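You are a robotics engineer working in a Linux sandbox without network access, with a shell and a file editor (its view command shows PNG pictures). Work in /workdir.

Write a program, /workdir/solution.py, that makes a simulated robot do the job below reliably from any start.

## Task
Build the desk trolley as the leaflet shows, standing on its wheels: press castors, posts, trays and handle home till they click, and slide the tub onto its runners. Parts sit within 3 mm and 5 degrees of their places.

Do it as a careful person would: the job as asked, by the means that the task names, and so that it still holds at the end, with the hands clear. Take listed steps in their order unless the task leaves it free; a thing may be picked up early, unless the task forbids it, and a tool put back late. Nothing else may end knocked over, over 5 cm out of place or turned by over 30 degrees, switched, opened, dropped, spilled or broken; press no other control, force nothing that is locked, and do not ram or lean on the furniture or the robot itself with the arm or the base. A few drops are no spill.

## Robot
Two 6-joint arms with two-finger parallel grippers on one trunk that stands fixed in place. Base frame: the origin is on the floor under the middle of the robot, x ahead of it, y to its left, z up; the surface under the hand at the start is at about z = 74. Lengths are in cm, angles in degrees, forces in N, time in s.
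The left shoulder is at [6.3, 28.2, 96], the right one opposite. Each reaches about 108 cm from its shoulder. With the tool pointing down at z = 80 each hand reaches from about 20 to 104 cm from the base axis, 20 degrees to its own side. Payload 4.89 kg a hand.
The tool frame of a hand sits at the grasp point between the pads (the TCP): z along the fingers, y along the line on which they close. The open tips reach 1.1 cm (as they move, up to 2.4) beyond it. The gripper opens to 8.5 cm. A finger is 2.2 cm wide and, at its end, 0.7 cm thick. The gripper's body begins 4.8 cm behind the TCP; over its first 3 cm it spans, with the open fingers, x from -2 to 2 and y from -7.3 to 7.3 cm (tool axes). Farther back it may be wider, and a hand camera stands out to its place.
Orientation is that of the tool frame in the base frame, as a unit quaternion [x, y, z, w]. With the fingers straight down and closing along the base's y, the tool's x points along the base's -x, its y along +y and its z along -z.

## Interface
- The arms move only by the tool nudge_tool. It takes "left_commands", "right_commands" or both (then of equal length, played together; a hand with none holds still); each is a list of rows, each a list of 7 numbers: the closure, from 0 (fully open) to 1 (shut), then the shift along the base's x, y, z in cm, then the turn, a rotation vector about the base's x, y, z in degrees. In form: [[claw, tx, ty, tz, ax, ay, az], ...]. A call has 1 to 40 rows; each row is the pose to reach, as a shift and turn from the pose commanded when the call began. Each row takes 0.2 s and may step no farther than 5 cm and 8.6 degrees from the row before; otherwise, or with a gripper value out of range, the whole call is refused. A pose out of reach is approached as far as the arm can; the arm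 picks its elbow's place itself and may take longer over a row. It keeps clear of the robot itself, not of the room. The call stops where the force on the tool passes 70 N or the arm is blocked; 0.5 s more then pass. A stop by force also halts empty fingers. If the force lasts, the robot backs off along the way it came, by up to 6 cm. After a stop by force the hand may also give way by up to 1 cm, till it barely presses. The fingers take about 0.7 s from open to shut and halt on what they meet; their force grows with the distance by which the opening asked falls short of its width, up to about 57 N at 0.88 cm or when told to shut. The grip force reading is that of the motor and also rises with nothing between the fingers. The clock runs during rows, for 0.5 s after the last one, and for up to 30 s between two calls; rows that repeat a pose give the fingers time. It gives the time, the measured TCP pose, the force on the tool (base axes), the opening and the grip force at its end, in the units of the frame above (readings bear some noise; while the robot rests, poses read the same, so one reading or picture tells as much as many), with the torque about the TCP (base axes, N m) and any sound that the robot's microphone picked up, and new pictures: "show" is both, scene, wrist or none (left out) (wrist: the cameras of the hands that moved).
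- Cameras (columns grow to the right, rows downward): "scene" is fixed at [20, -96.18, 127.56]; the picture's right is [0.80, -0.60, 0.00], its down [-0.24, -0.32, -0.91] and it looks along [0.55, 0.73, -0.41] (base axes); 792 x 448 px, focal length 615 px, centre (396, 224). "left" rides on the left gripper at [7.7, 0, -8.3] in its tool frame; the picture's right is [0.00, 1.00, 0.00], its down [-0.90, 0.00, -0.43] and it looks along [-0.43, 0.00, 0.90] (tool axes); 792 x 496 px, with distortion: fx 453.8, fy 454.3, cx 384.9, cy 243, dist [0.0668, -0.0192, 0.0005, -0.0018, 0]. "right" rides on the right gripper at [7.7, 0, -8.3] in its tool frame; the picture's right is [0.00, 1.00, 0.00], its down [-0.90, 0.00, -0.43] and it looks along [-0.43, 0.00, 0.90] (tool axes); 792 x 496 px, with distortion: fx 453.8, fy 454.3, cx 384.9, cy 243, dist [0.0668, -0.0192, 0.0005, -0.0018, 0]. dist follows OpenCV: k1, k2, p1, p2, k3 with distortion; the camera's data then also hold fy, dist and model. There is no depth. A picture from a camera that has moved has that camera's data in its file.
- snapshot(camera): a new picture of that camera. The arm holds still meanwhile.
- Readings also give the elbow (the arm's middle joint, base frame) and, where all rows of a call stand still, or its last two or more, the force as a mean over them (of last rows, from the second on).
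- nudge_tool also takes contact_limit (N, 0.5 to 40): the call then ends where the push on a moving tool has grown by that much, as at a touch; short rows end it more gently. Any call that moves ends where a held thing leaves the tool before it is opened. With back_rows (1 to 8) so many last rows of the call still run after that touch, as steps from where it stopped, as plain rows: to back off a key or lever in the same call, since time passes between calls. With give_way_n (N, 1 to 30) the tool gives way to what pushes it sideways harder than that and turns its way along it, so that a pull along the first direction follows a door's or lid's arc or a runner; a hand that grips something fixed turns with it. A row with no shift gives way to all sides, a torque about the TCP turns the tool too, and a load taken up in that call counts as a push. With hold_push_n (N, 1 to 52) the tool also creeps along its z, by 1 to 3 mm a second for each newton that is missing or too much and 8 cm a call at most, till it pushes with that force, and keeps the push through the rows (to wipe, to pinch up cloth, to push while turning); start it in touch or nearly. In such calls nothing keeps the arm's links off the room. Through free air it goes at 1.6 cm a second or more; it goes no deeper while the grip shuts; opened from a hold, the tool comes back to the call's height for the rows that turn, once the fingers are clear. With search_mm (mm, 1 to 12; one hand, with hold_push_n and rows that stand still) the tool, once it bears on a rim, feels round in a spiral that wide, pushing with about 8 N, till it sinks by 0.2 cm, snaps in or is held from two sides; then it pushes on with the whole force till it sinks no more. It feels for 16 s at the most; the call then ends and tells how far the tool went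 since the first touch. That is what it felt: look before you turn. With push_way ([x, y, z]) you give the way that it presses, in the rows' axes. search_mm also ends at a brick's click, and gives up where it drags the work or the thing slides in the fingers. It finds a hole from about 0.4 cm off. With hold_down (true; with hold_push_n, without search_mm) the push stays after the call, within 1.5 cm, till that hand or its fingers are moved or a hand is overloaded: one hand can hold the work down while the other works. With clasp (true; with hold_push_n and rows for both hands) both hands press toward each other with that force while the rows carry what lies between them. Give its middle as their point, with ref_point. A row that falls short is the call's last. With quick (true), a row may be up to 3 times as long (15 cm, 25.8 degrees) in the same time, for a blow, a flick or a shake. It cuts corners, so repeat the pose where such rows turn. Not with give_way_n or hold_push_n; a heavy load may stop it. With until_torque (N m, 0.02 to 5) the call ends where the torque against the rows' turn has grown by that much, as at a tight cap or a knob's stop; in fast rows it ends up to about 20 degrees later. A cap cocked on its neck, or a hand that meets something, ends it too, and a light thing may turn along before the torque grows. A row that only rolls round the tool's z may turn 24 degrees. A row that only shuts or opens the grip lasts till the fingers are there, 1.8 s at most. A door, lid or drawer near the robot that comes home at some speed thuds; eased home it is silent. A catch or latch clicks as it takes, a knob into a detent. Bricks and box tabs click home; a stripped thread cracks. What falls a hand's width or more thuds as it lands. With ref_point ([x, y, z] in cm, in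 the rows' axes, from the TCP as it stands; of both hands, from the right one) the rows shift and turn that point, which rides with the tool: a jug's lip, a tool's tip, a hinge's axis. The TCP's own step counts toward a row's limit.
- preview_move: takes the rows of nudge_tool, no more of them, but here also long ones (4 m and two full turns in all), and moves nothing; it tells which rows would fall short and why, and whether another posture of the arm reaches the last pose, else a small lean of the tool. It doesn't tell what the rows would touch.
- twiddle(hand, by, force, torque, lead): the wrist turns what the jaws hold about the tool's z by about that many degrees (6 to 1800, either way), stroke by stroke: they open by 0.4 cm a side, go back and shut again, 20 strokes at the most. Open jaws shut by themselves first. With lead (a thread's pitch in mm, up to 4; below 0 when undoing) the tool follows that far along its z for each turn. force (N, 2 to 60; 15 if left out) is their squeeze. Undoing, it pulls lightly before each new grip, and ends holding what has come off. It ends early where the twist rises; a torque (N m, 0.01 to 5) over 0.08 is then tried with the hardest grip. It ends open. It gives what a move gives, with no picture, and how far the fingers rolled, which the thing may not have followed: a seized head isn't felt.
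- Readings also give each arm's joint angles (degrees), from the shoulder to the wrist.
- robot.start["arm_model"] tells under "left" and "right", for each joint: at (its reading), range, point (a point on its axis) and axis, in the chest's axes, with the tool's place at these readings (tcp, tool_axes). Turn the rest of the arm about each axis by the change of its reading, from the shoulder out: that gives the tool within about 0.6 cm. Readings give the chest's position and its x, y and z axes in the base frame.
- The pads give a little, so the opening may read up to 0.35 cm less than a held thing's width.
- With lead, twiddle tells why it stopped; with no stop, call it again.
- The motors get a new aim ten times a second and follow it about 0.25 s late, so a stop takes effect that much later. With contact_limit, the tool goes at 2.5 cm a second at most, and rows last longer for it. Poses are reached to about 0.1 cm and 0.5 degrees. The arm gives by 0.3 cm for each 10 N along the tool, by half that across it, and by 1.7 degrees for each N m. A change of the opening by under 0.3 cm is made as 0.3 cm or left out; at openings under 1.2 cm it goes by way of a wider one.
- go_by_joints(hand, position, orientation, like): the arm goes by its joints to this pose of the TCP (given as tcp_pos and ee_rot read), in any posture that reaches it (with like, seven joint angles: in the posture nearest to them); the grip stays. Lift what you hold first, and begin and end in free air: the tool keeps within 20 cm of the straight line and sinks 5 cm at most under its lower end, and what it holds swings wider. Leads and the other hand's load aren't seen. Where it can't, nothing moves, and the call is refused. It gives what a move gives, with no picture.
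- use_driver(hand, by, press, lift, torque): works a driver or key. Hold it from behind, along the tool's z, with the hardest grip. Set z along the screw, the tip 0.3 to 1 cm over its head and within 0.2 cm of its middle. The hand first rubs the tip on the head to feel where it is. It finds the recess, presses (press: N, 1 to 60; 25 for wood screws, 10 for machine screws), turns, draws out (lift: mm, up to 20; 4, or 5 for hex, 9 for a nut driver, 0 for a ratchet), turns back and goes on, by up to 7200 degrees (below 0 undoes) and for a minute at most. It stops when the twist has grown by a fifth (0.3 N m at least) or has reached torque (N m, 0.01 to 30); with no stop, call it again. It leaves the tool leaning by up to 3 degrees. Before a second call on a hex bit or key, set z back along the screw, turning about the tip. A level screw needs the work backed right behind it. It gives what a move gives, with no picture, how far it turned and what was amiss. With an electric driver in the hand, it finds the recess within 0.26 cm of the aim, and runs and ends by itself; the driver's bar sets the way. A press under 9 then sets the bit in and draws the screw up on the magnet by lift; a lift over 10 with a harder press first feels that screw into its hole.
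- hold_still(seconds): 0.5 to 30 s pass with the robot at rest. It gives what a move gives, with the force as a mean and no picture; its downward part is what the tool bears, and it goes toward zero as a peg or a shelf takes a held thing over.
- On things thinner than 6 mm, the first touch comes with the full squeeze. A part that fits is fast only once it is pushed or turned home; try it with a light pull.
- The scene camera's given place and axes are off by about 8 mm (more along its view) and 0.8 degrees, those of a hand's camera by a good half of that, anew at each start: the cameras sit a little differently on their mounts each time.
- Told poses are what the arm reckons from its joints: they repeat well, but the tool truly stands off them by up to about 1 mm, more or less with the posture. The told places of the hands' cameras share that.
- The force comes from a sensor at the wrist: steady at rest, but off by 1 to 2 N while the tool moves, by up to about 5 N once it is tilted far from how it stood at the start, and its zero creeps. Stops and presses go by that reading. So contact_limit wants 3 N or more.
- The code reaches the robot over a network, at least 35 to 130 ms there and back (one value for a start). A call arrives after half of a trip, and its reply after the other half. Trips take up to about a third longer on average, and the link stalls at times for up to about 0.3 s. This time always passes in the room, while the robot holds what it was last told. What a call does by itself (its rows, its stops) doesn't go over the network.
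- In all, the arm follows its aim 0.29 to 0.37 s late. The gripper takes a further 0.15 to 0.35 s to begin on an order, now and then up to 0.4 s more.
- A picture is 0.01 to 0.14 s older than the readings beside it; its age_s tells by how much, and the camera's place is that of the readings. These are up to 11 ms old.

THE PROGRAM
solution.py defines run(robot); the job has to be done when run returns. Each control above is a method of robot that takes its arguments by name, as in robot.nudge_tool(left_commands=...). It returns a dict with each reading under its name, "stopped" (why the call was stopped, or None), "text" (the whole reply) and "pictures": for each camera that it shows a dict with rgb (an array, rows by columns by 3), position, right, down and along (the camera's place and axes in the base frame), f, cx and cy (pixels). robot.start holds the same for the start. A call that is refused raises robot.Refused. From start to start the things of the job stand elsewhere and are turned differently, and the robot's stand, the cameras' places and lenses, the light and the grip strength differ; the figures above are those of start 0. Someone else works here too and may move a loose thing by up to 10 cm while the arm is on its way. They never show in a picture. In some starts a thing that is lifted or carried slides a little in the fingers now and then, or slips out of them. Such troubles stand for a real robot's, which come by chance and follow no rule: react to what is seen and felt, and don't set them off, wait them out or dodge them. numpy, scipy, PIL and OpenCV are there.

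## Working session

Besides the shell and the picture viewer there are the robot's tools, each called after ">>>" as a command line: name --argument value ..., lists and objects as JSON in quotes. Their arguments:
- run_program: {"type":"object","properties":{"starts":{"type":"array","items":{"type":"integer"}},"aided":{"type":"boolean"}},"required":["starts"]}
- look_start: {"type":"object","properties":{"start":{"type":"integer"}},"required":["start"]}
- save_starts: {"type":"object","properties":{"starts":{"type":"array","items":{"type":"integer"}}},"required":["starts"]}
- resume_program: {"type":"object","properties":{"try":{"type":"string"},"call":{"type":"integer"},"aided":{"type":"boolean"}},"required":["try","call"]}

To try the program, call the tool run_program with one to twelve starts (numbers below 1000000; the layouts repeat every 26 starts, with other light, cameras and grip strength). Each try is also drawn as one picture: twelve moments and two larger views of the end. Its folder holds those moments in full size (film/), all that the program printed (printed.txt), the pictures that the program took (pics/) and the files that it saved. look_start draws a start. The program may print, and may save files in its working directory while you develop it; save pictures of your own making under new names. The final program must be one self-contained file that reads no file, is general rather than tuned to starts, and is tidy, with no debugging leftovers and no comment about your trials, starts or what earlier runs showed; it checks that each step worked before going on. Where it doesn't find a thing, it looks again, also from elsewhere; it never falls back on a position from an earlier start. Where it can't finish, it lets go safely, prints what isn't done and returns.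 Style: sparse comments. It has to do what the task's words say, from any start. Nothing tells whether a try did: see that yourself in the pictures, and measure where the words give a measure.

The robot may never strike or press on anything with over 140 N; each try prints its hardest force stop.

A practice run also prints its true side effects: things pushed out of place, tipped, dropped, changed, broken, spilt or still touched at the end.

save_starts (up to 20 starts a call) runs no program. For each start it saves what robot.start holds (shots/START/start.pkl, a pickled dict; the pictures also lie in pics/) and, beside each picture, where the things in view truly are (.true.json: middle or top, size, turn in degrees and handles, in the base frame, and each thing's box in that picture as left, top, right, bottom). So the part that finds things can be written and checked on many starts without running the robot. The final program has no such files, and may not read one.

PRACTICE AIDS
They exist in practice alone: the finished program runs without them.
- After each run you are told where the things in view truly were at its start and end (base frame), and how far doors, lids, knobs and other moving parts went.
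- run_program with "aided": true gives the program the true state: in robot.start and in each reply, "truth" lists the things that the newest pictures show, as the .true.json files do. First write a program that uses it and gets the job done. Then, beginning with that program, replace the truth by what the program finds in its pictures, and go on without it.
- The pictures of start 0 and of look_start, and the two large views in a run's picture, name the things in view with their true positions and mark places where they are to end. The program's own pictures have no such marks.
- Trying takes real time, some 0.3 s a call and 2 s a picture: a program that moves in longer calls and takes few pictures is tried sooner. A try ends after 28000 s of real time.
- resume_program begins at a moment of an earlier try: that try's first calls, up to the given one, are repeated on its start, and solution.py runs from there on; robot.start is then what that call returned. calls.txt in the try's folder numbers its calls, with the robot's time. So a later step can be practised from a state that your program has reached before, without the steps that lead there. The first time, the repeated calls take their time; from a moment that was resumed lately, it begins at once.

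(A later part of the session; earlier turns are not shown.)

```bash
cd /workdir; sed -n 18,92p src/e_parts.py; cat src/g_find.py
```

```text
        for out, far, along in ((k * X, WALL_X, 4.15 * Y), (k * Y, WALL_Y, 7.65 * X)):
            foot, top = far * out, (RIM - 0.03) * Z
            s.box(foot + 0.03 * (Z - out) - 1.08 * along, foot - (WALL - 0.03) * out + top - 0.03 * Z + 1.08 * along, 0)
            for edge, inward in ((foot, Z - out), (foot + top, -Z - out), (foot + top - WALL * out, out - Z)):
                s.rounded(edge - along, edge + along, inward, 0.12)
            s.line(foot - WALL * out + FLOOR * Z - along, foot - WALL * out + FLOOR * Z + along, 0.2)
        if kind == "top":
            s.box((k * 7.1, -6.2, 0), (k * 6.8, 6.2, -RUNNER), 0.5)
            s.box((k * 6.8, -6.2, -0.8), (k * 5.98, 6.2, -RUNNER), 0.5)
    for c in CORNERS:
        s.rod(c, c + RIM * Z, 1.43, caps=(0, 0)).ring(c, Z, 1.42).ring(c + RIM * Z, Z, 1.41)
        if kind != "top" or c[0] > 0:
            s.ring(c + RIM * Z, Z, 0.8, 3)
        if kind == "base":
            s.rod(c, c - STUB * Z, 0.82, caps=(0.3, 1)).ring(c - STUB * Z, Z, 0.384, 3)
        else:
            s.ring(c, Z, 1.0, 2)
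    return s


@functools.cache
def castor_shape():
    """From the seat of its collar, with the stem toward -z."""
    s = Shape().rod(-STEM * Z, 0 * Z, 0.38, 3, (1, 0)).rod(0 * Z, 0.34 * Z, 0.735, 2)
    s.rod(0.34 * Z, 1.3 * Z, 0.69, 3, (0, 0), r_end=0.6)
    s.rod(AXLE - 1.33 * Y, AXLE + 1.33 * Y, WHEEL, caps=(1.5, 1.5))
    s.rod((0.92, -1.32, 2.22), (0.92, 1.32, 2.22), 1.52, caps=(0.3, 0.3))
    return s.ring(AXLE - 1.33 * Y, Y, 0.956, 2).ring(AXLE + 1.33 * Y, Y, 0.956, 2)


@functools.cache
def post_shape():
    """From its shoulder, with the spigot toward -z."""
    s = Shape().rod(0 * Z, POST * Z, 1.01, caps=(1, 0)).rod(-SPIGOT * Z, 0 * Z, 0.8, caps=(1, 0))
    return s.ring(POST * Z, Z, 0.98).ring(POST * Z, Z, 0.8, 2)


def about_axle(degrees):
    return swung(np.eye(4), turn(Y, degrees), AXLE)


LEG = np.array([(0, 5.7, 1.1), (0, 5.7, 2.19), (1.41, 5.7, 3.99), (2.13, 5.26, 4.53), (2.37, 4.44, 4.71)])


@functools.cache
def handle_shape():
    """From between the seats of its collars, with the pegs toward -z, leaning toward +x."""
    s = Shape().rod(LEG[-1], LEG[-1] @ MIRROR, 0.8, caps=(0, 0))
    for leg in (LEG, LEG @ MIRROR):
        seat = leg[0] * (1, 1, 0)
        s.rod(seat, leg[0], 1.02, caps=(1, 0.5)).rod(seat - 1.13 * Z, seat, 0.8, caps=(1, 0))
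        for a, b in zip(leg, leg[1:]):
            s.rod(a, b, 0.8, caps=(0, 0))
    return s


@functools.cache
def tub_shape(rim=1.0):
    """From the middle of its underside; the flanges toward +-x ride on the runners. rim weighs their edges."""
    s, top, under = Shape().box((-5.35, -5.3, 0.03), (5.35, 5.3, 0.5), 0), TUB_RIM * Z, (TUB_RIM - 0.23) * Z
    flange, mouth, body = np.array([(6.6, 6.2, 0), (5.69, 5.64, 0), (5.89, TUB_WALL, 0)])
    for k in (-1, 1):
        for out, along in ((k * X, Y), (k * Y, X)):
            s.box((flange - 0.03) * (out - along) + under + 0.02 * Z, mouth * out + (flange - 0.03) * along + top - 0.02 * Z, 0)
            s.box((body - 0.03) * out - (body - 1.0) * along + 0.5 * Z, mouth * out + (body - 1.0) * along + under, 0)
            for size, z, inward, r in ((flange, top, -Z - out, 0.08), (flange, under, Z - out, 0.08), (mouth, top, out - Z, 0.05)):
                s.rounded(size * (out - along) + z, size * (out + along) + z, inward, r, rim, 0)
            s.rounded(body * (out - 0.82 * along), body * (out + 0.82 * along), Z - out, 0.56, 2, 0)
        for out in np.array([(k, -1, 0), (k, 1, 0)]):
            s.rounded(body * out + 0.5 * Z, body * out + under, -out, 1.08, 3, 0)
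            s.box((body - 1.2) * out + 0.3 * Z, (body - 0.36) * out + under, 0)
    return s


def fingertip(width):
# ---------------------------------------------------------------- finding things

CELL = 0.4
TRUSTED = 0.4
PLAN = np.moveaxis(np.mgrid[44:128:CELL, -88:66:CELL], 0, -1)


def cells(P):
    return np.clip(np.rint((P[..., :2] - PLAN[0, 0]) / CELL), 0, np.array(PLAN.shape[:2]) - 1).astype(np.int32)


def share(views, P, colours, ignore=(), known=()):
    """For each point: in how many views it has one of the colours, and in how many it can be judged."""
    points = P.reshape(-1, 3).astype(np.float32)
    hits, seen = np.zeros((2, len(points)), np.float32)
    among = lambda kinds: np.isin(np.arange(HIDDEN + 1), kinds)
    for view in views:
        uv = view.project(points)
        inside = np.nonzero(view.within(uv))[0]
        u, v = np.rint(uv[inside]).astype(int).T
        label = view.shown()[v, u]
        for thing in known:
            outline = view.project(thing.corners(0.2))
            lo, hi = outline.min(0), outline.max(0)
            k = np.nonzero(among(thing.colours)[label] & (u > lo[0]) & (u < hi[0]) & (v > lo[1]) & (v < hi[1]))[0]
            if len(k):
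                eye, Q = apply(inv(thing.T), view.eye), apply(inv(thing.T), points[inside[k]])
                depth = np.where(among(colours)[label[k]], 3, 1)[:, None]
                label[k[thing.crate.hides(eye, eye + depth * (Q - eye), 0.2)]] = HIDDEN
        hits[inside] += among(colours)[label]
        seen[inside] += ~among((HIDDEN, *ignore))[label]
    return hits.reshape(P.shape[:-1]), seen.reshape(P.shape[:-1])


def level(height):
    return np.dstack([PLAN, np.full(PLAN.shape[:2], TABLE + height)])


def solidity(views, P, colours, ignore=(), known=()):
    hits, seen = share(views, P, colours, ignore, known)
    return (hits / (seen + 0.4)) ** 2


def open_table(table, leaflet):
    """The cells of the plan where a loose part can be."""
    x, y = np.moveaxis(PLAN, 2, 0)
    free = (x > table.edge - 2) & (y > table.sides[0] + 1) & (y < table.sides[1] - 1) & (x < min(table.edge + 55, 114))
    depth, side, _ = np.moveaxis(apply(inv(leaflet.T), level(1)), 2, 0)
    return free & ((depth < -0.5) | (np.abs(side) > leaflet.bounds[1][1]))


def disc(radius):
    n = int(radius / CELL)
    kernel = (np.hypot(*np.mgrid[-n:n + 1, -n:n + 1]) * CELL <= radius).astype(np.float32)
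    return kernel / kernel.sum()


def peaks(values, least, spacing, most):
    values, found = values.copy(), []
    while len(found) < most and values.max() > least:
        found.append(PLAN[np.unravel_index(values.argmax(), values.shape)])
        values[np.linalg.norm(PLAN - found[-1], axis=2) < spacing] = 0
    return found


def beyond(size, yaw):
    """For the cells round a turned rectangle: how far outside it they lie."""
    n = int((np.hypot(*size) / 2 + 2.5) / CELL)
    grid = np.moveaxis(np.mgrid[-n:n + 1, -n:n + 1], 0, -1) * CELL
    return (np.abs(grid @ turn(Z, yaw)[:2, :2]) - np.array(size) / 2).max(2)


def find_rectangles(views, size, height, colours, most, known=(), ignore=(BLACK,)):
    """Poses on the table at which a rectangle of that colour stands out from what is around it."""
    hits, seen = share(views, level(height), colours, ignore, known)
    grey = share(views, level(height), (GREY,), known=known)[0]
    inside, around = (2 * hits - seen) / (seen + 0.1), (seen - 2 * (hits + grey)) / (seen + 0.1)
    yaws, scores = np.arange(0, 180, 5), []
    for yaw in yaws:
        out = beyond(size, yaw)
        kernels = [k.astype(np.float32) / k.sum() for k in ((out < 0) & (out > -3.5), (out > 0.3) & (out < 2))]
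        scores.append(cv2.filter2D(inside, -1, kernels[0]) + cv2.filter2D(around, -1, kernels[1]))
    best, way = np.max(scores, 0), np.argmax(scores, 0)
    return [flat(*xy, TABLE, yaws[way[tuple(cells(xy))]]) for xy in peaks(best, 0.75, min(size), most)]


@functools.lru_cache(4096)
def depth_along(shape, up):
    return shape.bounds(across(up).T)[0][2]


def lowest(shape, R):
    return depth_along(shape, tuple(R[2].round(3)))


def resting(shape, T, height=0.0):
    return pose(T[:3, :3], (*T[:2, 3], TABLE + height - lowest(shape, T[:3, :3])))


def best_views(views, thing, most, others=()):
    """The views that show most of the thing, and largest."""
    P = apply(thing.T, thing.core)
    worth = [view.sees(P, others).mean() ** 2 / np.linalg.norm(view.eye - thing.middle) for view in views]
    return [views[k] for k in np.argsort(worth)[::-1][:most] if worth[k] > 0.1 * max(worth)]


def best_fit(views, thing, poses, spread, others=(), most=3):
    """Fits the thing from each of the poses, and gives the fit that agrees best with the views."""
    thing = Thing(thing.name, thing.shape, poses[0], thing.colours)
    views = best_views(views, thing, most, others)
    pivot = (thing.bounds[0] + thing.bounds[1]) / 2
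    fits = [Fit(thing.shape, T, spread, thing.colours, pivot=pivot) for T in poses]
    return max((adjust(views, [fit], COARSE, others=others) for fit in fits if views), key=lambda fit: fit.score,
               default=fits[0])


def bodies(things, but=None):
    """What may hide a thing from a camera."""
    return [thing.body for thing in things if thing is not but and thing.name not in ("table", "leaflet")]


def presence(views, thing, others=()):
    """The share of the thing that has its colour in the views."""
    P = apply(thing.T, thing.core)
    hits = seen = 0
    for view in views:
        u, v = np.rint(view.project(P[view.sees(P, others)])).astype(int).T
        hits, seen = hits + np.isin(view.label[v, u], thing.colours).sum(), seen + len(u)
    return hits / (seen + 0.5)


def confirm(views, thing, spread, others=(), plan=COARSE):
    """Fits the thing from where it is thought to be; tells whether it is there."""
    views, before = best_views(views, thing, 4, others), thing.T
    if views:
        fit = refit(views, thing.fit(spread, pivot=np.mean(thing.bounds, 0)), others, plan)
        thing.T = fit.T
        if fit.score > TRUSTED and presence(views, thing, others) > 0.65:
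            return True
    thing.T = before
    return False


def search(views, thing, points, xy, radius, rotations, heights, most, known):
    """Resting poses near xy that put the thing's points where the views have its colour."""
    size, middle = 0.3, points.mean(0)
    half = radius + np.linalg.norm(points - middle, axis=1).max() + 2 * size
    corner = np.array([xy[0] - half, xy[1] - half, TABLE])
    turned = (points - middle) @ rotations.transpose(0, 2, 1)
    lift = np.array([-lowest(thing.shape, R) + R[2] @ middle for R in rotations])
    turned[:, :, 2] += lift[:, None]
    count = np.ceil(np.array([2 * half, 2 * half, turned[:, :, 2].max() + max(heights)]) / size).astype(int) + 2
    voxels = corner + size * np.moveaxis(np.indices(count), 0, -1)
    views = sorted(views, key=lambda view: -view.sees(voxels[::9, ::9, 4].reshape(-1, 3)).mean())[:7]
    solid = gaussian_filter(solidity(views, voxels, thing.colours, (), known), 0.8).ravel()
    steps = np.arange(-int(radius / size), int(radius / size) + 1, 1 + (radius > 2))
    shifts = np.array(list(itertools.product(steps, steps, np.rint(np.array(heights) / size).astype(int))))
    strides = np.array([count[1] * count[2], count[2], 1])
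    found = []
    for R, up, cells in zip(rotations, lift, np.rint((turned + (half, half, 0)) / size).astype(int) @ strides):
        scores = solid[cells + (shifts @ strides)[:, None]].sum(1)
        found.append((scores.max(), pose(R, (*xy, TABLE + up) + size * shifts[scores.argmax()] - R @ middle)))
    chosen = []
    for _, T in sorted(found, key=lambda pair: -pair[0])[:150]:
        if len(chosen) < most and all(apart(T, other)[1] > 28 for other in chosen):
            chosen.append(T)
    return chosen


LYING = [0.6, 0.6, 0.02, 0.05, 0.05, 4]
UPRIGHT = [0.4, 0.4, 0.02, 0.05, 0.05, 0.01]
LOOSE = [0.6, 0.6, 0.4, 8, 8, 8]
UPSIDE_DOWN = pose(turn(X, 180))


def find_table(views):
    """The table top as far as it is blue, and the leaflet that stands on it."""
    hits, seen = share(views, level(0), (BLUE,), (BLACK,))
    blue = cv2.morphologyEx((hits > 0.6 * seen).astype(np.uint8), cv2.MORPH_OPEN, np.ones((5, 5), np.uint8)) > 0
    if blue.sum() * CELL ** 2 < 1000:
        raise Trouble("the table is not in view")
    edge = np.median(PLAN[blue.argmax(0), 0, 0][blue.any(0)]) - CELL / 2
    right, left = np.percentile(PLAN[blue][:, 1], (0.3, 99.7))
    table = Thing("table", Shape().box((edge, right - 60, TABLE - 8), (edge + 90, left + 60, TABLE), 0), np.eye(4), ())
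    table.edge, table.sides = edge, (right, left)
    covered = (hits <= 0.15 * seen).astype(np.float32)
    inside = (PLAN[..., 0] > edge + 20) & (PLAN[..., 1] > right + 20) & (PLAN[..., 1] < left - 20)
    feet = [(PLAN[-1, 0, 0], 0.0, 0.0)]
    for yaw in range(-24, 25, 2):
        kernel = (beyond((12, 40), yaw) < 0).astype(np.float32)
        full = cv2.filter2D(covered, -1, kernel / kernel.sum(), borderType=cv2.BORDER_REPLICATE)
        spots = PLAN[inside & (full > 0.985)]
        if len(spots):
            feet.append((*spots[spots[:, 0] < spots[:, 0].min() + 0.5].mean(0), yaw))
    x, y, yaw = min(feet)
    T = flat(x, y, TABLE, yaw) @ pose(turn(Y, 28), -6 * X)
    return [table, Thing("leaflet", Shape().box((0, -23, -1), (14, 23, 33), 0), T, (GREY, CREAM, BLACK))]


def tray_poses(tray, T):
    ends = [T, T @ flat(0, 0, 0, 180)][:1 + (tray.name == "top")]
    return [resting(tray.shape, T @ side) for T in ends for side in (UPSIDE_DOWN, np.eye(4))[:1 + (tray.name != "base")]]


def find_trays(views, trays, known=(), spread=LYING, most_views=3):
    """Gives each tray the outline that it fits best."""
    spots = find_rectangles(views, (20.9, 13.9), 2.2, (CREAM,), len(trays) + 1, known)
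    others = bodies(known)
    fits = [[best_fit(views, tray, tray_poses(tray, T), spread, others, most_views) for T in spots] for tray in trays]
    for choice in sorted(itertools.permutations(range(len(spots)), len(trays)),
                         key=lambda choice: -sum(row[k].score for row, k in zip(fits, choice)))[:1]:
        return [row[k] for row, k in zip(fits, choice)]
    return []


def find_tub(views, tub, known):
    fits = [best_fit(views, tub, [resting(tub.shape, T @ flat(0, 0, 0, yaw) @ side) for yaw in (0, 90)
                                  for side in (np.eye(4), UPSIDE_DOWN)], LYING, bodies(known))
            for T in find_rectangles(views, (12.6, 12.6), 3.5, (CREAM,), 2, known)]
    return max(fits, key=lambda fit: fit.score, default=None)


BLOCKS = ((20.0, 10.4, 1.8), (11.5, 11.1, 1.6), (15.5, 5.0, 1.8))


def find_block(views, size, known):
    """One of the wooden holders that the small parts came in, as a list."""
    x, y, z = size
    for T in find_rectangles(views, (x, y), z, (WOOD,), 1, known, (BLACK, CREAM)):
        block = Thing("holder", Shape().box((-x / 2, -y / 2, 0), (x / 2, y / 2, z)), T, (WOOD,))
        block.T = best_fit(views, block, [T, T @ flat(0, 0, 0, 90)][:1 + (x < 1.3 * y)], LYING, bodies(known), 5).T
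        block.size = size
        return [block]
    return []


def find_racked_posts(views, rack, known):
    holes = [apply(rack.T, (x, y, BLOCKS[0][2])) for x in (-7.5, -2.5, 2.5, 7.5) for y in (-2.7, 2.7)]
    posts = [Thing("post", post_shape(), pose(None, hole)) for hole in holes]
    posts = [post for post in posts if presence(views, post, bodies(known)) > 0.6]
    return [post for post in posts if confirm(views, post, UPRIGHT, bodies(known + posts, post))]


def spun(axes, step):
    return np.array([turn(Z, yaw) @ R for yaw in range(0, 360, step) for R in axes])


HALF_HANDLE = np.array([(0, 5.7, -0.7), (0, 5.7, 0.2), *LEG, (2.37, 2.8, 4.71), (2.37, 0.9, 4.71)])
SEARCHES = {
    "handle": (np.vstack([HALF_HANDLE, HALF_HANDLE @ MIRROR]),
               spun([turn(X, roll) @ turn(Y, tilt) for tilt in range(-135, 91, 15) for roll in (-14, 0, 14)], 10)),
    "post": (np.arange(-0.7, 8.3, 0.8)[:, None] * Z, spun([turn(Y, tilt) for tilt in (0, 70, 90, 110)], 10))}


def fit_loose(views, thing, xy, radius, known):
    """The pose of a small part that lies near xy, on the table or on something low."""
    points, rotations = SEARCHES[thing.name]
    poses = search(views, thing, points, xy, radius, rotations, (0, 0.9, 1.7, 2.6), 5, known)
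    return best_fit(views, thing, poses, LOOSE, bodies(known), 4)


def find_slender(views, thing, known, free):
    """The handle, or a post that lies about."""
    solid = free * np.maximum.reduce([solidity(views, level(z), (CREAM,), (), known) for z in (0.9, 2.2, 3.6, 6.3)])
    fits = []
    for xy in peaks(cv2.filter2D((solid > 0.4) * solid, -1, disc(6)), 0.015, 8, 3):
        fits.append(fit_loose(views, thing, xy, 3.6, known))
        if fits[-1].score > 0.55:
            break
    return max(fits, key=lambda fit: fit.score, default=None)


DARK, LIGHT, STEEL = range(3)
AGREEMENT = np.array([[-0.5, -1.0, -0.7, -1.0, 1.0, -0.3, 0.0],
                      [0.3, -0.7, 0.5, 0.0, -1.0, 1.0, 0.0],
                      [0.7, -0.6, 0.4, 0.0, -1.0, 1.0, 0.0]], np.float32)


def castor_skin():
    """Points on a castor, with their normals (none on the stem), colours and weights."""
    rows = [(z * Z, 0 * Z, STEEL, 2.0) for z in (-0.9, -0.6, -0.3, 0.15)] + [(z * Z, 0 * Z, DARK, 2.0) for z in (0.6, 0.9)]
    for side, k in itertools.product((Y, -Y), range(12)):
        out = turn(Y, 30 * k) @ X
        rows += [(AXLE + 1.33 * side + 1.19 * out, side, LIGHT, 1.5), (AXLE + side + 1.45 * out, out, DARK, 1.0)]
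    return [np.array(column) for column in zip(*rows)]


SKIN = castor_skin()
CASTOR_RESTS = spun([turn(Y, tilt) for tilt in (52.3, 0, -85)] + [turn(X, tilt) for tilt in (-90, -66, 66, 90)], 10)


def castor_at(R, centre):
    return pose(R, centre - R @ AXLE)


def castor_likeness(views, rotations, centres, others):
    """For each rotation at each wheel centre: how well a castor's dark and light parts agree with the views."""
    points, normals, kinds, weights = SKIN
    out, N = (k @ rotations.transpose(0, 2, 1) for k in (points - AXLE, normals))
    middle = centres.mean(0, keepdims=True)
    total, count = np.zeros((len(rotations), len(centres))), np.full(len(centres), 0.5)
    for view in views:
        toward = unit(view.eye - middle[0])
        clear = (out @ toward > 0) | (np.linalg.norm(np.cross(out, toward), axis=2) > 1.8)
        facing = (weights * np.where(normals.any(1), np.clip(1.3 * N @ toward - 0.2, 0, 1), clear)).astype(np.float32)
        seen = np.nonzero(view.sees(centres + 1.5 * toward, others))[0]
        worth = np.pad(AGREEMENT[:, view.shown()], ((0, 0), (200, 200), (200, 200)))
        pixels = lambda uv: np.rint(uv).astype(int) @ (1, worth.shape[2])
        offsets = pixels((view.project(middle + out.reshape(-1, 3)) - view.project(middle)).clip(-199, 199))
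        at = pixels(view.project(centres[seen]).clip(0, view.size - 1) + 200)
        for k, (offset, weight) in enumerate(zip(offsets.reshape(facing.shape) + kinds * worth[0].size, facing)):
            total[k, seen] += weight[weight > 0] @ worth.ravel()[offset[weight > 0, None] + at]
        count[seen] += 1
    heights = np.array([R[2] @ AXLE - lowest(castor_shape(), R) for R in rotations])
    return total / count / 25 - 3 * np.maximum(TABLE + heights[:, None] - 0.2 - centres[:, 2], 0)


def sharing_wheel(T):
    """The ways in which a castor can rest with its wheel just so."""
    found = [T]
    for R in CASTOR_RESTS:
        along = R[:, 1] @ T[:3, 1]
        if abs(along) > 0.985:
            rival = castor_at(align(R[:, 1], np.sign(along) * T[:3, 1]) @ R, apply(T, AXLE))
            if all(apart(rival, other)[1] > 7 for other in found):
                found.append(rival)
    return np.array(found)


def fit_castor(views, xy, radius, others, taken=()):
    """The castor that lies or stands near xy, clear of those taken."""
    castor = Thing("castor", castor_shape(), castor_at(np.eye(3), np.array([*xy, TABLE + 2.5])), (BLACK, GREY))
    views = best_views(views, castor, 5, others)
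    steps = np.arange(-radius, radius + 0.1, 0.25)
    centres = np.array(list(itertools.product(steps, steps, np.arange(1.35, 4.4, 0.3)))) + (*xy, TABLE)
    hits = sum(share(views, centres + 0.7 * way, castor.colours)[0] for way in (X, Y, Z, -X, -Y, -Z))
    for other in taken:
        hits[other.distance(centres) < 0.9] = 0
    if not hits.any():
        return None
    centres = centres[np.argsort(-hits)[:min(800, (hits >= 0.7 * hits.max()).sum())]]
    scores, chosen = castor_likeness(views, CASTOR_RESTS, centres, others), []
    for k in np.argsort(-scores.max(1))[:80]:
        T = castor_at(CASTOR_RESTS[k], centres[scores[k].argmax()])
        if len(chosen) < 5 and all(apart(T, other)[1] > 25 for other in chosen):
            chosen.append(T)
    fit = castor.fit([0.4, 0.4, 0.2, 6, 6, 8], pivot=AXLE)
    tried = lambda T, plan: adjust(views, [fit.at(T)], plan, others=others)
    likeness = lambda T: castor_likeness(views, T[None, :3, :3], apply(T, [AXLE]), others).item()
    merit = lambda fit: fit.evidence + 40 * likeness(fit.T) - 12 * (fit.T[2, 0] > 0.9)
    best = max((tried(T, plan) for T in chosen for plan in (COARSE[2:], CLOSE)), key=merit)
    rivals = sharing_wheel(best.T)
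    scores = castor_likeness(views, rivals[:, :3, :3], apply(best.T, [AXLE]), others)[:, 0]
    best = max([best] + [tried(T, FINE) for T in rivals[np.argsort(-scores)[:8]]], key=merit)
    twin = best.T @ swung(np.eye(4), turn(AXLE + 0.3 * Z, 180), AXLE)
    return max((refit(views, fit.at(T), others, COARSE[2:]) for T in (best.T, twin)), key=merit)


def find_castors(views, known, free, most):
    solid = [solidity(views, level(z), (BLACK,), (GREY,), known) for z in (1.6, 3.3, 4.3)]
    solid = free * np.maximum.reduce([cv2.filter2D(k, -1, disc(1.3)) for k in solid])
    taken = [thing for thing in known if thing.name in ("castor", "wheel")]
    found, doubtful = [], []
    clear = lambda xy, gap: all(math.dist(xy[:2], other.middle[:2]) > gap for other in found)
    for xy in peaks(solid, 0.2, 2.2, most + 4):
        if len(found) < most and clear(xy, 1.8):
            fit = fit_castor(views, xy, 1.75, bodies(known + found), taken + found)
            if fit and fit.score > TRUSTED:
                (found if fit.score > 0.6 else doubtful).append(Thing("castor", castor_shape(), fit.T, fit.colours))
    for castor in doubtful:
        if len(found) < most and clear(castor.middle, 2.4):
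            found.append(castor)
    return found
```

```bash
cd /workdir; cat src/h_look.py
```

```text
# ---------------------------------------------------------------- taking stock

KIT = {"castor": 4, "post": 8, "shelf": 1, "top": 1, "handle": 1, "tub": 1}
SHAPES = {"castor": castor_shape(), "post": post_shape(), "shelf": tray_shape("shelf"), "top": tray_shape("top"),
          "handle": handle_shape(), "tub": tub_shape()}
SWIVEL = Shape().rod(0 * Z, (WHEELS_HIGH - STUB - 0.1) * Z, 2.4, 0, (0, 0))
STANDING = [0.5, 0.5, 0.08, 0.1, 0.1, 2]


def new_part(name, T=None):
    return Thing(name, SHAPES[name], T, (BLACK, GREY) if name == "castor" else (CREAM,))


class Looker(Mover):
    """Keeps track of the loose parts, and of the trolley, whose axes are those of its base."""

    def __init__(self, robot):
        super().__init__(robot)
        self.trolley = Thing("base", tray_shape("base"))
        self.wanted = dict(KIT)
        self.table = self.leaflet = None
        self.holders, self.wheel_seats = [], []

    def parts(self, *names):
        return [thing for thing in self.things if thing.name in (names or KIT)]

    @property
    def upright(self):
        return self.trolley.T[2, 2] > 0

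    def levelled(self, T):
        """The trolley's pose as it must be on the table: on its wheels, or on its rim."""
        level = flat(*T[:2, 3], TABLE + WHEELS_HIGH, heading(T[:3, 0]))
        return level if T[2, 2] > 0 else shifted(level, (RIM - WHEELS_HIGH) * Z) @ UPSIDE_DOWN

    def sweep(self, scatter=0.0):
        """Pictures of the whole table from above."""
        views = []
        for arm, ys in ((self.right, (-8, -32, -56)), (self.left, (-6, 14, 34))):
            self.park(self.other(arm))
            self.spread(arm, OPEN)
            for x, y, pitch in [(70, y, 4) for y in ys] + [(97, y, 24) for y in ys[::-1]]:
                point = (x, y, TABLE) + scatter * self.random.uniform(-1, 1, 3)
                poses = [self.drawn_in(arm, sighting(point, distance, 0.5 * arm.bearing(point), pitch))
                         for distance in (44, 49, 54)]
                free = self.clearance(arm, poses) > 1.5
                if free.any():
                    self.travel(arm, poses[int(free.argmax())])
                    views.append(self.look(arm))
        return views

    def circle(self, arm, point):
        """Pictures of one spot from many sides, with the hand rolled both ways."""
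        views = []
        for distance, yaw, pitch, roll in ((30, 0, 15, 0), (29, 0, 20, 85), (27, 40, 42, 0), (23, 0, 40, 0),
                                           (27, -40, 42, 0), (29, 0, 20, -85), (25, 0, 0, 0)):
            poses = [sighting(point, distance + back, arm.bearing(point) + yaw, pitch + more, roll)
                     for back in (0, 4, 8) for more in (0, 8, 16, 24)]
            free = self.clearance(arm, poses) > 1.5
            if free.any():
                self.travel(arm, poses[int(free.argmax())])
                views.append(self.look(arm))
        return views

    def calibrate(self):
        """Finds how the hand cameras sit on their mounts, from pictures of the trays."""
        room = Thing("room", Shape().box((45, -95, 60), (130, 70, 86), 0).box((90, -50, 60), (130, 35, 90), 0)
                     .box((96, -50, 60), (130, 35, 102), 0), np.eye(4))
        self.things = [room]
        trays = [self.trolley, new_part("shelf"), new_part("top")]
        for scatter in (0, 4, 4):
            wide = self.sweep(scatter)
            found = find_trays(wide, trays, (), [0.6, 0.6, 0.8, 0.05, 0.05, 4], 1)
            if found:
                break
        else:
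            raise Trouble("the three trays are not in view")
        for tray, fit in zip(trays, found):
            tray.T = resting(tray.shape, fit.T)
        room.reshape(Shape().box((45, -95, 60), (130, 70, 85), 0))
        self.things = [room, find_table(wide)[1]]
        close = []
        for arm in (self.left, self.right):
            self.park(self.other(arm))
            close += self.circle(arm, self.trolley.middle)
        self.align_cameras(trays, wide, close)
        self.table, self.leaflet = find_table(wide)
        self.things = [self.table, self.leaflet, self.trolley]
        self.take_stock(wide + close)

    def align_cameras(self, trays, wide, close):
        mounts = [Mount(arm.camera) for arm in self.arms]
        fits = [tray.fit([1, 1, 0.02, 0.05, 0.05, 3]) for tray in trays]
        for fit, tray in zip(fits, trays):
            fit.views = wide + close if tray is self.trolley else best_views(wide, tray, 4)
        adjust(wide + close, fits, ((30, True), (22, True)) + COARSE + FINE[2:], mounts)
        for fit, tray in zip(fits, trays):
            tray.T = fit.T
        if fits[0].score < TRUSTED:
            raise Trouble("the cameras don't agree on the base")

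    def find_trolley(self, views):
        trolley = self.trolley
        trolley.T = self.levelled(trolley.T)
        others = bodies(self.things, trolley)
        if confirm(views, trolley, STANDING, others):
            return
        tiers = 2 - self.wanted["shelf"] - self.wanted["top"]
        sides = [np.eye(4)] * (not self.wanted["castor"]) + [UPSIDE_DOWN] * (self.wanted["post"] == KIT["post"])
        fits = []
        for side in sides:
            height = self.levelled(side)[2, 3] - TABLE + (2.2 + TIER * tiers) * (side[2, 2] > 0)
            for T in find_rectangles(views, (20.9, 13.9), height, (CREAM,), 3, self.parts("shelf", "top", "tub")):
                poses = [self.levelled(T @ flat(0, 0, 0, yaw) @ side) for yaw in (0, 180)]
                poses.sort(key=lambda T: apart(T, trolley.T)[1])
                fits.append(best_fit(views, trolley, poses[:1 + (tiers == 2)], LYING, others))
        fits = [fit for fit in fits if fit.score > TRUSTED]
        if not fits:
            raise Trouble("the trolley is not in view")
        trolley.T = max(fits, key=lambda fit: fit.score - apart(fit.T, trolley.T)[0] / 100).T

    def take_stock(self, views):
        """Checks the things that are known against the views, and seeks the parts that are missing."""
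        for thing in self.holders + self.parts():
            if thing.name == "castor" or not confirm(views, thing, LYING, bodies(self.things, thing)):
                self.things.remove(thing)
        self.holders = [thing for thing in self.holders if thing in self.things]
        self.find_trolley(views)
        missing = lambda name: self.wanted[name] - len(self.parts(name))
        known = lambda: self.things[1:]
        trays = [new_part(name) for name in ("shelf", "top") if missing(name)]
        for tray, fit in zip(trays, find_trays(views, trays, known()) if trays else ()):
            self.note(tray.name, fit)
        if missing("tub"):
            self.note("tub", find_tub(views, new_part("tub"), known()))
        for size in BLOCKS:
            if all(holder.size != size for holder in self.holders):
                found = find_block(views, size, known())
                self.holders += found
                self.things += found
                if found and size == BLOCKS[0]:
                    self.things += find_racked_posts(views, found[0], known())[:max(missing("post"), 0)]
        free = open_table(self.table, self.leaflet)
        for name in ("handle", "post"):
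            while missing(name) > 0 and self.note(name, find_slender(views, new_part(name), known(), free)):
                pass
        if missing("castor") > 0:
            self.things += find_castors(views, known() + self.wheels(), free, missing("castor"))

    def wheels(self):
        return [Thing("wheel", SWIVEL, self.trolley.T @ seat, (BLACK, GREY)) for seat in self.wheel_seats]

    def note(self, name, fit):
        if fit and fit.score > TRUSTED:
            self.things.append(new_part(name, fit.T))
            return True

    def watch(self, arm, P, but=None, eyes=(), pitches=(38, 52, 64, 75), distances=(23, 29, 36)):
        """A picture with the points in sight, taken from another side than the eyes."""
        centre = P.mean(0)
        poses = np.array([sighting(centre, distance, arm.bearing(centre) + yaw, pitch)
                          for distance in distances for pitch in pitches for yaw in range(-105, 106, 15)])
        lenses = (poses @ LENS)[:, :3, 3]
        cost = arm.strain(poses) + np.linalg.norm(lenses - centre, axis=1) / 20
        cost += np.linalg.norm(poses[:, :3, 3] - arm.T[:3, 3], axis=1) / 80
        for eye in eyes:
            cost += 1.5 * (unit(lenses - centre) @ unit(eye - centre)) ** 2
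        other = self.other(arm)
        things = self.around(arm, [] if other.grasp else [other])
        screens = [(inv(thing.T), thing) for thing in things if thing is not but and thing is not self.table]
        queue = [(cost[k], False, k) for k in np.nonzero(np.isfinite(cost))[0]]
        heapq.heapify(queue)
        tries = 0
        while queue and tries < 6:
            value, judged, k = heapq.heappop(queue)
            if not judged:
                hidden = np.zeros(len(P), bool)
                for back, thing in screens:
                    eye, Q = apply(back, lenses[k]), apply(back, P)
                    if thing.crate.hides(eye, Q).any():
                        hidden |= thing.shape.hides(eye, Q)
                heapq.heappush(queue, (value + 3 * hidden.mean(), True, k))
            elif self.clearance(arm, poses[[k]], things, care=4)[0] > 3:
                tries += 1
                if self.route(arm, poses[k], things)[0]:
                    self.travel(arm, poses[k])
                    return self.look(arm)
        raise Trouble("there is no free place to look from")

    def nearer(self, thing):
        return min(self.arms, key=lambda arm: math.dist(arm.shoulder, thing.middle))

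    def inspect(self, thing):
        """Finds from close by how a small part lies."""
        if thing.name not in ("castor", *SEARCHES) or thing.name == "post" and thing.T[2, 2] > 0.99:
            return
        arm, views = self.nearer(thing), []
        for pitches in ((10, 25, 40), (45, 58), (45, 58)):
            views.append(self.watch(arm, apply(thing.T, thing.core), thing, [view.eye for view in views], pitches,
                                    (19, 24, 31) if thing.name == "castor" else (23, 29, 36)))
        rest = [other for other in self.things[1:] if other is not thing]
        if thing.name == "castor":
            return self.inspect_castors(views, thing)
        if not confirm(views, thing, LOOSE, bodies(rest)):
            thing.T = fit_loose(views, thing, thing.middle[:2], 1.5, rest).T
            if not confirm(views, thing, LOOSE, bodies(rest), FINE):
                raise Trouble(f"the {thing.name} is not where it was")

    def inspect_castors(self, views, first):
        """Finds a castor afresh, and with it those that lie close by."""
        off = lambda castor, spot=first.middle: math.dist(castor.middle, spot)
        near = sorted((castor for castor in self.parts("castor") if off(castor) < 6), key=off)
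        known = [thing for thing in self.things[1:] if thing not in near] + self.wheels()
        found = find_castors(views, known, np.linalg.norm(PLAN - first.middle[:2], axis=2) < 7, len(near))
        if not found:
            raise Trouble("the castor is not where it was")
        unseen = sorted(near, key=lambda old: min(off(new, old.middle) for new in found))[len(found):]
        for old, new in zip([castor for castor in near if castor not in unseen], sorted(found, key=off)):
            old.T = new.T
        if first in unseen:
            raise Trouble("the castor is not where it was")

    def locate_trolley(self, arm):
        self.trolley.T = self.levelled(self.trolley.T)
        corners = apply(self.trolley.T, CORNERS)
        view = self.watch(arm, corners, self.trolley, pitches=(15, 28, 40), distances=(29, 34, 40))
        if not confirm([view], self.trolley, STANDING, bodies(self.things, self.trolley)):
            raise Trouble("the trolley is not where it was")
```

```bash
cd /workdir; cat src/i_grasp.py
```

```text
# ---------------------------------------------------------------- taking hold

class Grasp:
    """A tool pose in a part's axes. A castor held by its wheel swings, so it has other such poses later."""

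    def __init__(self, T, width, opening, cost=0.0, later=None):
        self.T, self.width, self.opening, self.cost = T, width, opening, cost
        self.swings, self.later = bool(later), later or [(0.0, T)]
        self.back = 6.0

    def run_up(self, T):
        return [backed(T, share * self.back) for share in (0, 0.25, 0.5, 1)]


def jaws(point, closing, lean, depth, way=-Z):
    """The tool pose that has the point between its pads, depth beyond the TCP."""
    R = frame(way, closing) @ turn(Y, -lean)
    return pose(R, point - depth * R[:, 2])


def fan(point, closing, leans, depths, width, opening, cost=0.0, way=-Z, fussy=1 / 60):
    """Grasps that share a closing line; the first lean and depth are the best."""
    return [Grasp(jaws(point, side * closing, lean, depth, way), width, opening,
                  cost + fussy * abs(lean - leans[0]) + 0.4 * abs(depth - depths[0]))
            for side in (1, -1) for lean in leans for depth in depths]


def castor_grasps():
    grasps = []
    for side, depth, opening in itertools.product((Y, -Y), (1.3, 1.8, 2.3), (4.2, 3.4)):
        later = [(abs(lean - 25) / 80, jaws(AXLE, side, lean, depth)) for lean in (25, 10, 40, -10, -25)]
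        grasps += [Grasp(jaws(AXLE, side, lean, depth), WHEEL_WIDTH, opening, 0.6 * depth - 0.4 * opening + 0.9, later)
                   for lean in range(0, 360, 12)]
    leans = [side * lean for lean in range(35, 126, 10) for side in (1, -1)]
    grasps += fan(AXLE + 0.05 * X, X, leans, (1.2, 1.7, 2.2), 3.1, 4.6, 1.0, fussy=0)
    for z, spin in itertools.product((0, -0.5), (0, 65, 90, 115)):
        grasps += fan(z * Z, turn(Z, spin) @ Y, leans, (1.6, 1.9), 1.45, 2.4, 1.5, fussy=0)
    return grasps


def post_grasps():
    return [grasp for spin in range(0, 180, 15) for below, cost in ((1.2, 0), (2.6, 0.5))
            for grasp in fan((POST - below) * Z, turn(Z, spin) @ Y, (30, 20, 40, 50, 58), (0, 0.8, 1.6, 2.3), 2.0, 3.6, cost)]


def wall_grasps(point, closing, cost=0.0):
    return fan(np.array(point), closing, (10, -5, 25, -20, 35, -35, 45), (1.7, 2.1, 2.5), WALL, 3.0, cost, fussy=1 / 120)


def tray_grasps():
    long = [((x, k * (WALL_Y - WALL / 2), 1.4), Y, abs(x) / 15) for k in (1, -1) for x in (-5, -2.5, 0, 2.5, 5)]
    short = [((k * (WALL_X - WALL / 2), y, 1.4), X, 1.0) for k in (1, -1) for y in (-1.5, 0, 1.5)]
    return [grasp for spot in long + short for grasp in wall_grasps(*spot)]


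def bar_grasps(rolls, leans, places, depths):
    return [grasp for roll in rolls for y in places
            for grasp in fan(BAR + y * Y, turn(Y, roll) @ X, leans, depths, 1.58, 3.4, abs(y) / 8, turn(Y, roll) @ -Z, 1 / 120)]


def leg_grasps():
    """By one leg of the handle, which leaves its bar to the other hand."""
    return [grasp for side in (np.eye(3), MIRROR) for spot, width in ((LEG[0] - 0.6 * Z, 2.02), ((LEG[1] + LEG[2]) / 2, 1.6))
            for grasp in fan(spot @ side, Y, range(0, 360, 15), (1.0, 1.4, 1.7, 2.1), width, 3.4, 2 - width, fussy=0)]


def base_grasps():
    """Over the floor and the rim of a long side, from beside it."""
    grasps = [grasp for k in (1, -1) for x in (0, 2, -2)
              for grasp in fan(np.array([x, k * (WALL_Y - 1.5), RIM / 2]), Z, (0, 6, -6, 12, -12, 24, -24), (1.2, 1.7),
                               2.55, 4.6, abs(x) / 5, -k * Y)]
    for grasp in grasps:
        grasp.back = 3.6
    return grasps


def touches(point, width, way=-Z):
    """The fingertips a little above a point, ready to press it."""
    return [Grasp(jaws(point - (0.7 + 1.1 * abs(np.sin(np.radians(lean)))) * way, turn(Z, spin) @ Y, lean, fingertip(width), way),
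                  width, width, abs(lean) / 25) for spin in range(0, 360, 15) for lean in (0, 8, 16, 25)]


def nudges(way):
    """Tool poses with the open fingertips at the tub's wall, to push it that way."""
    for lean, side in itertools.product(np.radians((40, 50, 30)), (-X, X)):
        cos, sin = np.cos(lean), np.sin(lean)
        yield jaws(1.4 * Z - TUB_WALL * way - 1.1 * (cos * way + sin * Z), side * way[1], 0, fingertip(4.5), sin * way - cos * Z)


GRASPS = {"castor": castor_grasps(), "post": post_grasps(), "shelf": tray_grasps(), "top": tray_grasps(),
          "handle": leg_grasps(), "base": base_grasps(),
          "tub": [grasp for k in (1, -1) for x in (0, 2, -2) for grasp in wall_grasps((x, k * 5.9, 2.4), Y, abs(x) / 6)]}


def slant(poses):
    """A cost for tools that don't point down."""
    return (np.degrees(np.arccos(np.clip(-poses[:, 2, 2], -1, 1))) / 60) ** 2


Plan = collections.namedtuple("Plan", "cost arm grasp hold goal")


class Handler(Looker):
    """Takes things up and puts them down."""

    def choose(self, thing, grasps, goals=None, arms=None, extra=(), skip=(), held=False):
        """The easiest free grasp with which the thing can be set into one of the goals, given as (cost, pose)."""
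        known = {}

        def tightness(arm, grasp, T, placing):
            key = arm, grasp.opening, placing, (T.round(3) + 0.0).tobytes()
            if key not in known:
                things = self.around(arm, [self.other(arm), thing, *skip]) + list(extra)
                poses = grasp.run_up(T)
                room = self.clearance(arm, poses[:1], things, grasp.opening, 1.0)[0]
                if room > 0:
                    room = self.clearance(arm, poses + [shifted(T, up * Z) for up in (1.5, 4)], things, grasp.opening, 1.0).min()
                if room > 0 and not placing:
                    room = min(room, self.clearance(arm, poses, [thing], grasp.opening, 1.0).min())
                known[key] = np.inf if room < 0.17 else 2 * max(0.6 - room, 0)
            return known[key]

        picks = thing.T @ np.array([grasp.T for grasp in grasps])
        options = []
        for arm in arms or self.arms:
            first = np.array([grasp.cost for grasp in grasps]) + (0 if held else arm.strain(picks) + slant(picks))
            options += [(cost, arm, k) for k, cost in enumerate(first) if cost < 5]
        best = Plan(np.inf, None, None, None, None)
        for cost, arm, k in sorted(options, key=lambda option: option[0]):
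            if cost >= best.cost:
                break
            grasp, ends = grasps[k], [(0.0, grasps[k].T, None)]
            if goals:
                ends = [(a + b, hold, j) for a, hold in grasp.later for j, (b, _) in enumerate(goals)]
                tools = np.array([goals[j][1] @ hold for _, hold, j in ends])
                more = np.array([end[0] for end in ends]) + arm.strain(tools) + slant(tools)
                ends = [(more[n], *ends[n][1:]) for n in np.argsort(more) if cost + more[n] < best.cost]
            if ends and not held:
                cost += tightness(arm, grasp, picks[k], False)
            for more, hold, j in ends:
                if cost + more >= best.cost:
                    break
                total = cost + more + (tightness(arm, grasp, goals[j][1] @ hold, True) if goals else 0)
                if total < best.cost:
                    best = Plan(total, arm, grasp, hold, j)
        return best if best.arm else None

    def approach(self, arm, thing, grasp, spread):
        """Brings the open fingers round the thing, after a last look at it."""
        self.spread(arm, grasp.opening)
        self.travel(arm, backed(thing.T @ grasp.T, grasp.back))
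        if not confirm([self.look(arm)], thing, spread, bodies(self.things, thing)):
            raise Trouble(f"the {thing.name} is not where it was")
        other = self.other(arm)
        if other.load is thing:
            other.hold = inv(other.T) @ thing.T
        T = thing.T @ grasp.T
        if self.clearance(arm, grasp.run_up(T), width=grasp.opening, care=1).min() < 0:
            raise Trouble(f"there is no room for the fingers at the {thing.name}")
        if not (self.settle(arm, backed(T, min(4, grasp.back))) and self.slide(arm, T, 0.8, 6) and apart(arm.T, T)[0] < 0.3):
            self.slide(arm, backed(T, grasp.back))
            raise Trouble(f"the fingers didn't get to the {thing.name}")

    def seize(self, arm, thing, grasp, spread):
        self.approach(arm, thing, grasp, spread)
        self.close(arm, thing, grasp)

    def close(self, arm, thing, grasp):
        arm.grasp = grasp
        self.spread(arm, 0)
        if abs(arm.width - grasp.width) > 0.2 + 0.06 * grasp.width:
            self.let_go(arm)
            raise Trouble(f"the fingers missed the {thing.name}")

    def take(self, arm, thing, grasp):
        spread = [0.3, 0.3, 0.1, 1, 1, 3] if thing.name == "castor" or self.other(arm).load else [0.4, 0.4, 0.08, 0.3, 0.3, 2]
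        self.seize(arm, thing, grasp, spread)
        arm.load, arm.hold, arm.held_width = thing, inv(arm.T) @ thing.T, arm.width
        arm.lay = thing.T[:3, :3]

    def pick(self, arm, thing, grasp):
        self.take(arm, thing, grasp)
        self.shift(arm, 4 * Z, 1.5)

    def let_go(self, arm):
        grasp, arm.grasp, arm.load = arm.grasp, None, None
        self.spread(arm, grasp.opening)
        ways = [backed(arm.aim, 6), shifted(arm.aim, 6 * Z), shifted(backed(arm.aim, 4), 4 * Z)]
        rooms = [self.clearance(arm, course(arm.side, arm.aim, T, 1.0), width=arm.gap).min() for T in ways]
        self.slide(arm, ways[int(np.argmax(np.array(rooms) + (0.2, 0, 0)))], 2.0)

    def set_down(self, arm, T):
        """Lowers the load to that pose, or till it touches, and lets go."""
        goal = T @ inv(arm.hold)
        self.travel(arm, shifted(goal, 3.5 * Z))
        self.slide(arm, goal, 0.35, 5)
        self.relax(arm)
        arm.load.T = T
        self.let_go(arm)

    def elbow_room(self, things):
        """For each cell of the plan: how far it is from the things and from the table's edges."""
        free = (open_table(self.table, self.leaflet) & (PLAN[..., 0] > self.table.edge + 2)).astype(np.uint8)
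        free = cv2.dilate(free, np.ones((1, 11), np.uint8))
        for thing in things:
            cv2.fillConvexPoly(free, cv2.convexHull(cells(thing.corners())[:, ::-1].copy()), 0)
        return CELL * cv2.distanceTransform(free, cv2.DIST_L2, 5)

    def put_aside(self, arm, avoid=(), serves=None):
        """Lays the load on a free spot of the table, the way that it lay before."""
        thing = arm.load
        room = self.elbow_room([other for other in self.things[2:] if other is not thing] + list(avoid))
        spots = PLAN[::4, ::4][room[::4, ::4] > 2]
        poses, costs = [], []
        for yaw in range(-165, 181, 15):
            R = turn(Z, yaw) @ arm.lay
            T = np.tile(resting(thing.shape, pose(R, -R @ np.mean(thing.bounds, 0))), (len(spots), 1, 1))
            balls = filling(thing.shape, 0.8)
            under = apply(T[0], balls[:, :3])[:, :2] + spots[:, None]
            gap = (room[tuple(np.moveaxis(cells(under), 2, 0))] - balls[:, 3]).min(1)
            T[:, :2, 3] += spots
            tools = T @ inv(arm.hold)
            cost = arm.strain(tools) + slant(tools) + np.linalg.norm(spots - thing.middle[:2], axis=1) / 40 + abs(yaw) / 300
            poses += list(T[gap > 0.8])
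            costs += list((cost + np.maximum(4.5 - gap, 0) ** 2 / 5)[gap > 0.8])
        grasp = Grasp(inv(arm.hold), arm.grasp.width, arm.grasp.opening)
        tried = []
        for k in np.argsort(costs)[:np.isfinite(costs).sum()]:
            T = poses[k]
            if len(tried) < 60 and all(far > 6 or bent > 20 for far, bent in (apart(T, other) for other in tried)):
                tried.append(T)
                if self.choose(thing, [grasp], [(0.0, T)], [arm], held=True) and (not serves or serves(T)):
                    return self.set_down(arm, T)
        raise Trouble(f"there is no free spot for the {thing.name}")

    def hand_over(self, giver, grasps, goals=None):
        """Passes the load to the other hand, in a grasp that serves one of the goals."""
        taker, thing = self.other(giver), giver.load
        giving, balls = Thing("hand", hand_shape(3.4), inv(giver.hold)), filling(hand_shape(3.4), 0.3)
        fits = lambda grasp: min((giving.distance(apply(T, balls[:, :3]), 3) - balls[:, 3]).min() for T in grasp.run_up(grasp.T))
        plans = [self.choose(thing, [grasp], goals, [taker], held=True) for grasp in grasps if grasp.cost < 0.4 and fits(grasp) > 1]
        places = np.tile(np.eye(4), (20000, 1, 1))
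        places[:, :3, :3] = Rotation.random(len(places), self.random).as_matrix()
        places[:, :3, 3] = self.random.uniform((self.table.edge + 10, -45, 84), (self.table.edge + 22, 30, 112), (len(places), 3))
        gives = places @ inv(giver.hold)
        first = giver.strain(gives) + slant(gives) + (places[:, 2, 3] - TABLE) / 20
        places, gives, first = (k[first < 4] for k in (places, gives, first))
        options = []
        for plan in filter(None, plans):
            takes = places @ plan.grasp.T
            cost = first + plan.cost + taker.strain(takes) + slant(takes)
            options += [(cost[k], k, plan) for k in np.argsort(cost)[:150] if np.isfinite(cost[k])]
        rest = self.around(giver, [taker, thing])
        for _, k, plan in sorted(options, key=lambda option: option[0])[:1500]:
            give, take = giver.grasp.run_up(gives[k]), plan.grasp.run_up(places[k] @ plan.grasp.T)
            if (self.clearance(giver, give, rest).min() > 2.5 and self.clearance(taker, take, rest, 3.4).min() > 2.5
                    and self.clearance(taker, take, giver.things(give[0], 3.4), 3.4).min() > 0.8
                    and self.clearance(giver, give, taker.things(take[0], 3.4), 3.4).min() > 0.8):
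                break
        else:
            raise Trouble(f"there is no room to pass the {thing.name} on")
        self.travel(giver, gives[k])
        self.measure(giver)
        self.take(taker, thing, plan.grasp)
        taker.lay = giver.lay
        self.let_go(giver)
        return plan

    def measure(self, arm, spots=(), helps=1):
        """Finds afresh how the load sits in the hand and, with spots on it to watch, where the trolley stands."""
        helper, thing = self.other(arm), arm.load
        P = apply(thing.T, thing.core[::1 + len(thing.core) // 12])
        P = np.vstack([P, *itertools.islice(itertools.cycle(spots), len(P) // 2)])
        self.pause()
        views = [self.look(arm)]
        if helps == 1:
            views.append(self.watch(helper, P, thing, [views[0].eye]))
        for _ in range(helps if helps > 1 else 0):
            views.append(self.watch(helper, P, thing, [view.eye for view in views[1:]], (64, 75, 84)))
        swings = arm.grasp.swings
        if swings:
            thing.T = thing.T @ about_axle(arm.swing)
        pivot = AXLE if swings else apply(inv(arm.hold), 1.2 * Z)
        fit = thing.fit([0.3, 0.06, 0.3, 2.5, 8 if swings else 4, 1.5], axes=arm.T[:3, :3], pivot=pivot)
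        if len(spots):
            self.trolley.T = self.levelled(self.trolley.T)
            others = bodies([other for other in self.things if other is not thing], self.trolley)
            fits = register(views, [fit, self.trolley.fit(STANDING)], others)
        else:
            fits = [refit(views, fit, bodies(self.things, thing))]
        if min(fit.score for fit in fits) < TRUSTED:
            raise Trouble(f"the {thing.name} or the trolley is not where it was")
        for body, fit in zip((thing, self.trolley), fits):
            body.T = fit.T
        if swings:
            arm.swing = np.degrees(np.arctan2(-thing.T[2, 0], thing.T[2, 2]))
            thing.T = thing.T @ about_axle(-arm.swing)
        arm.hold = inv(arm.T) @ thing.T
```

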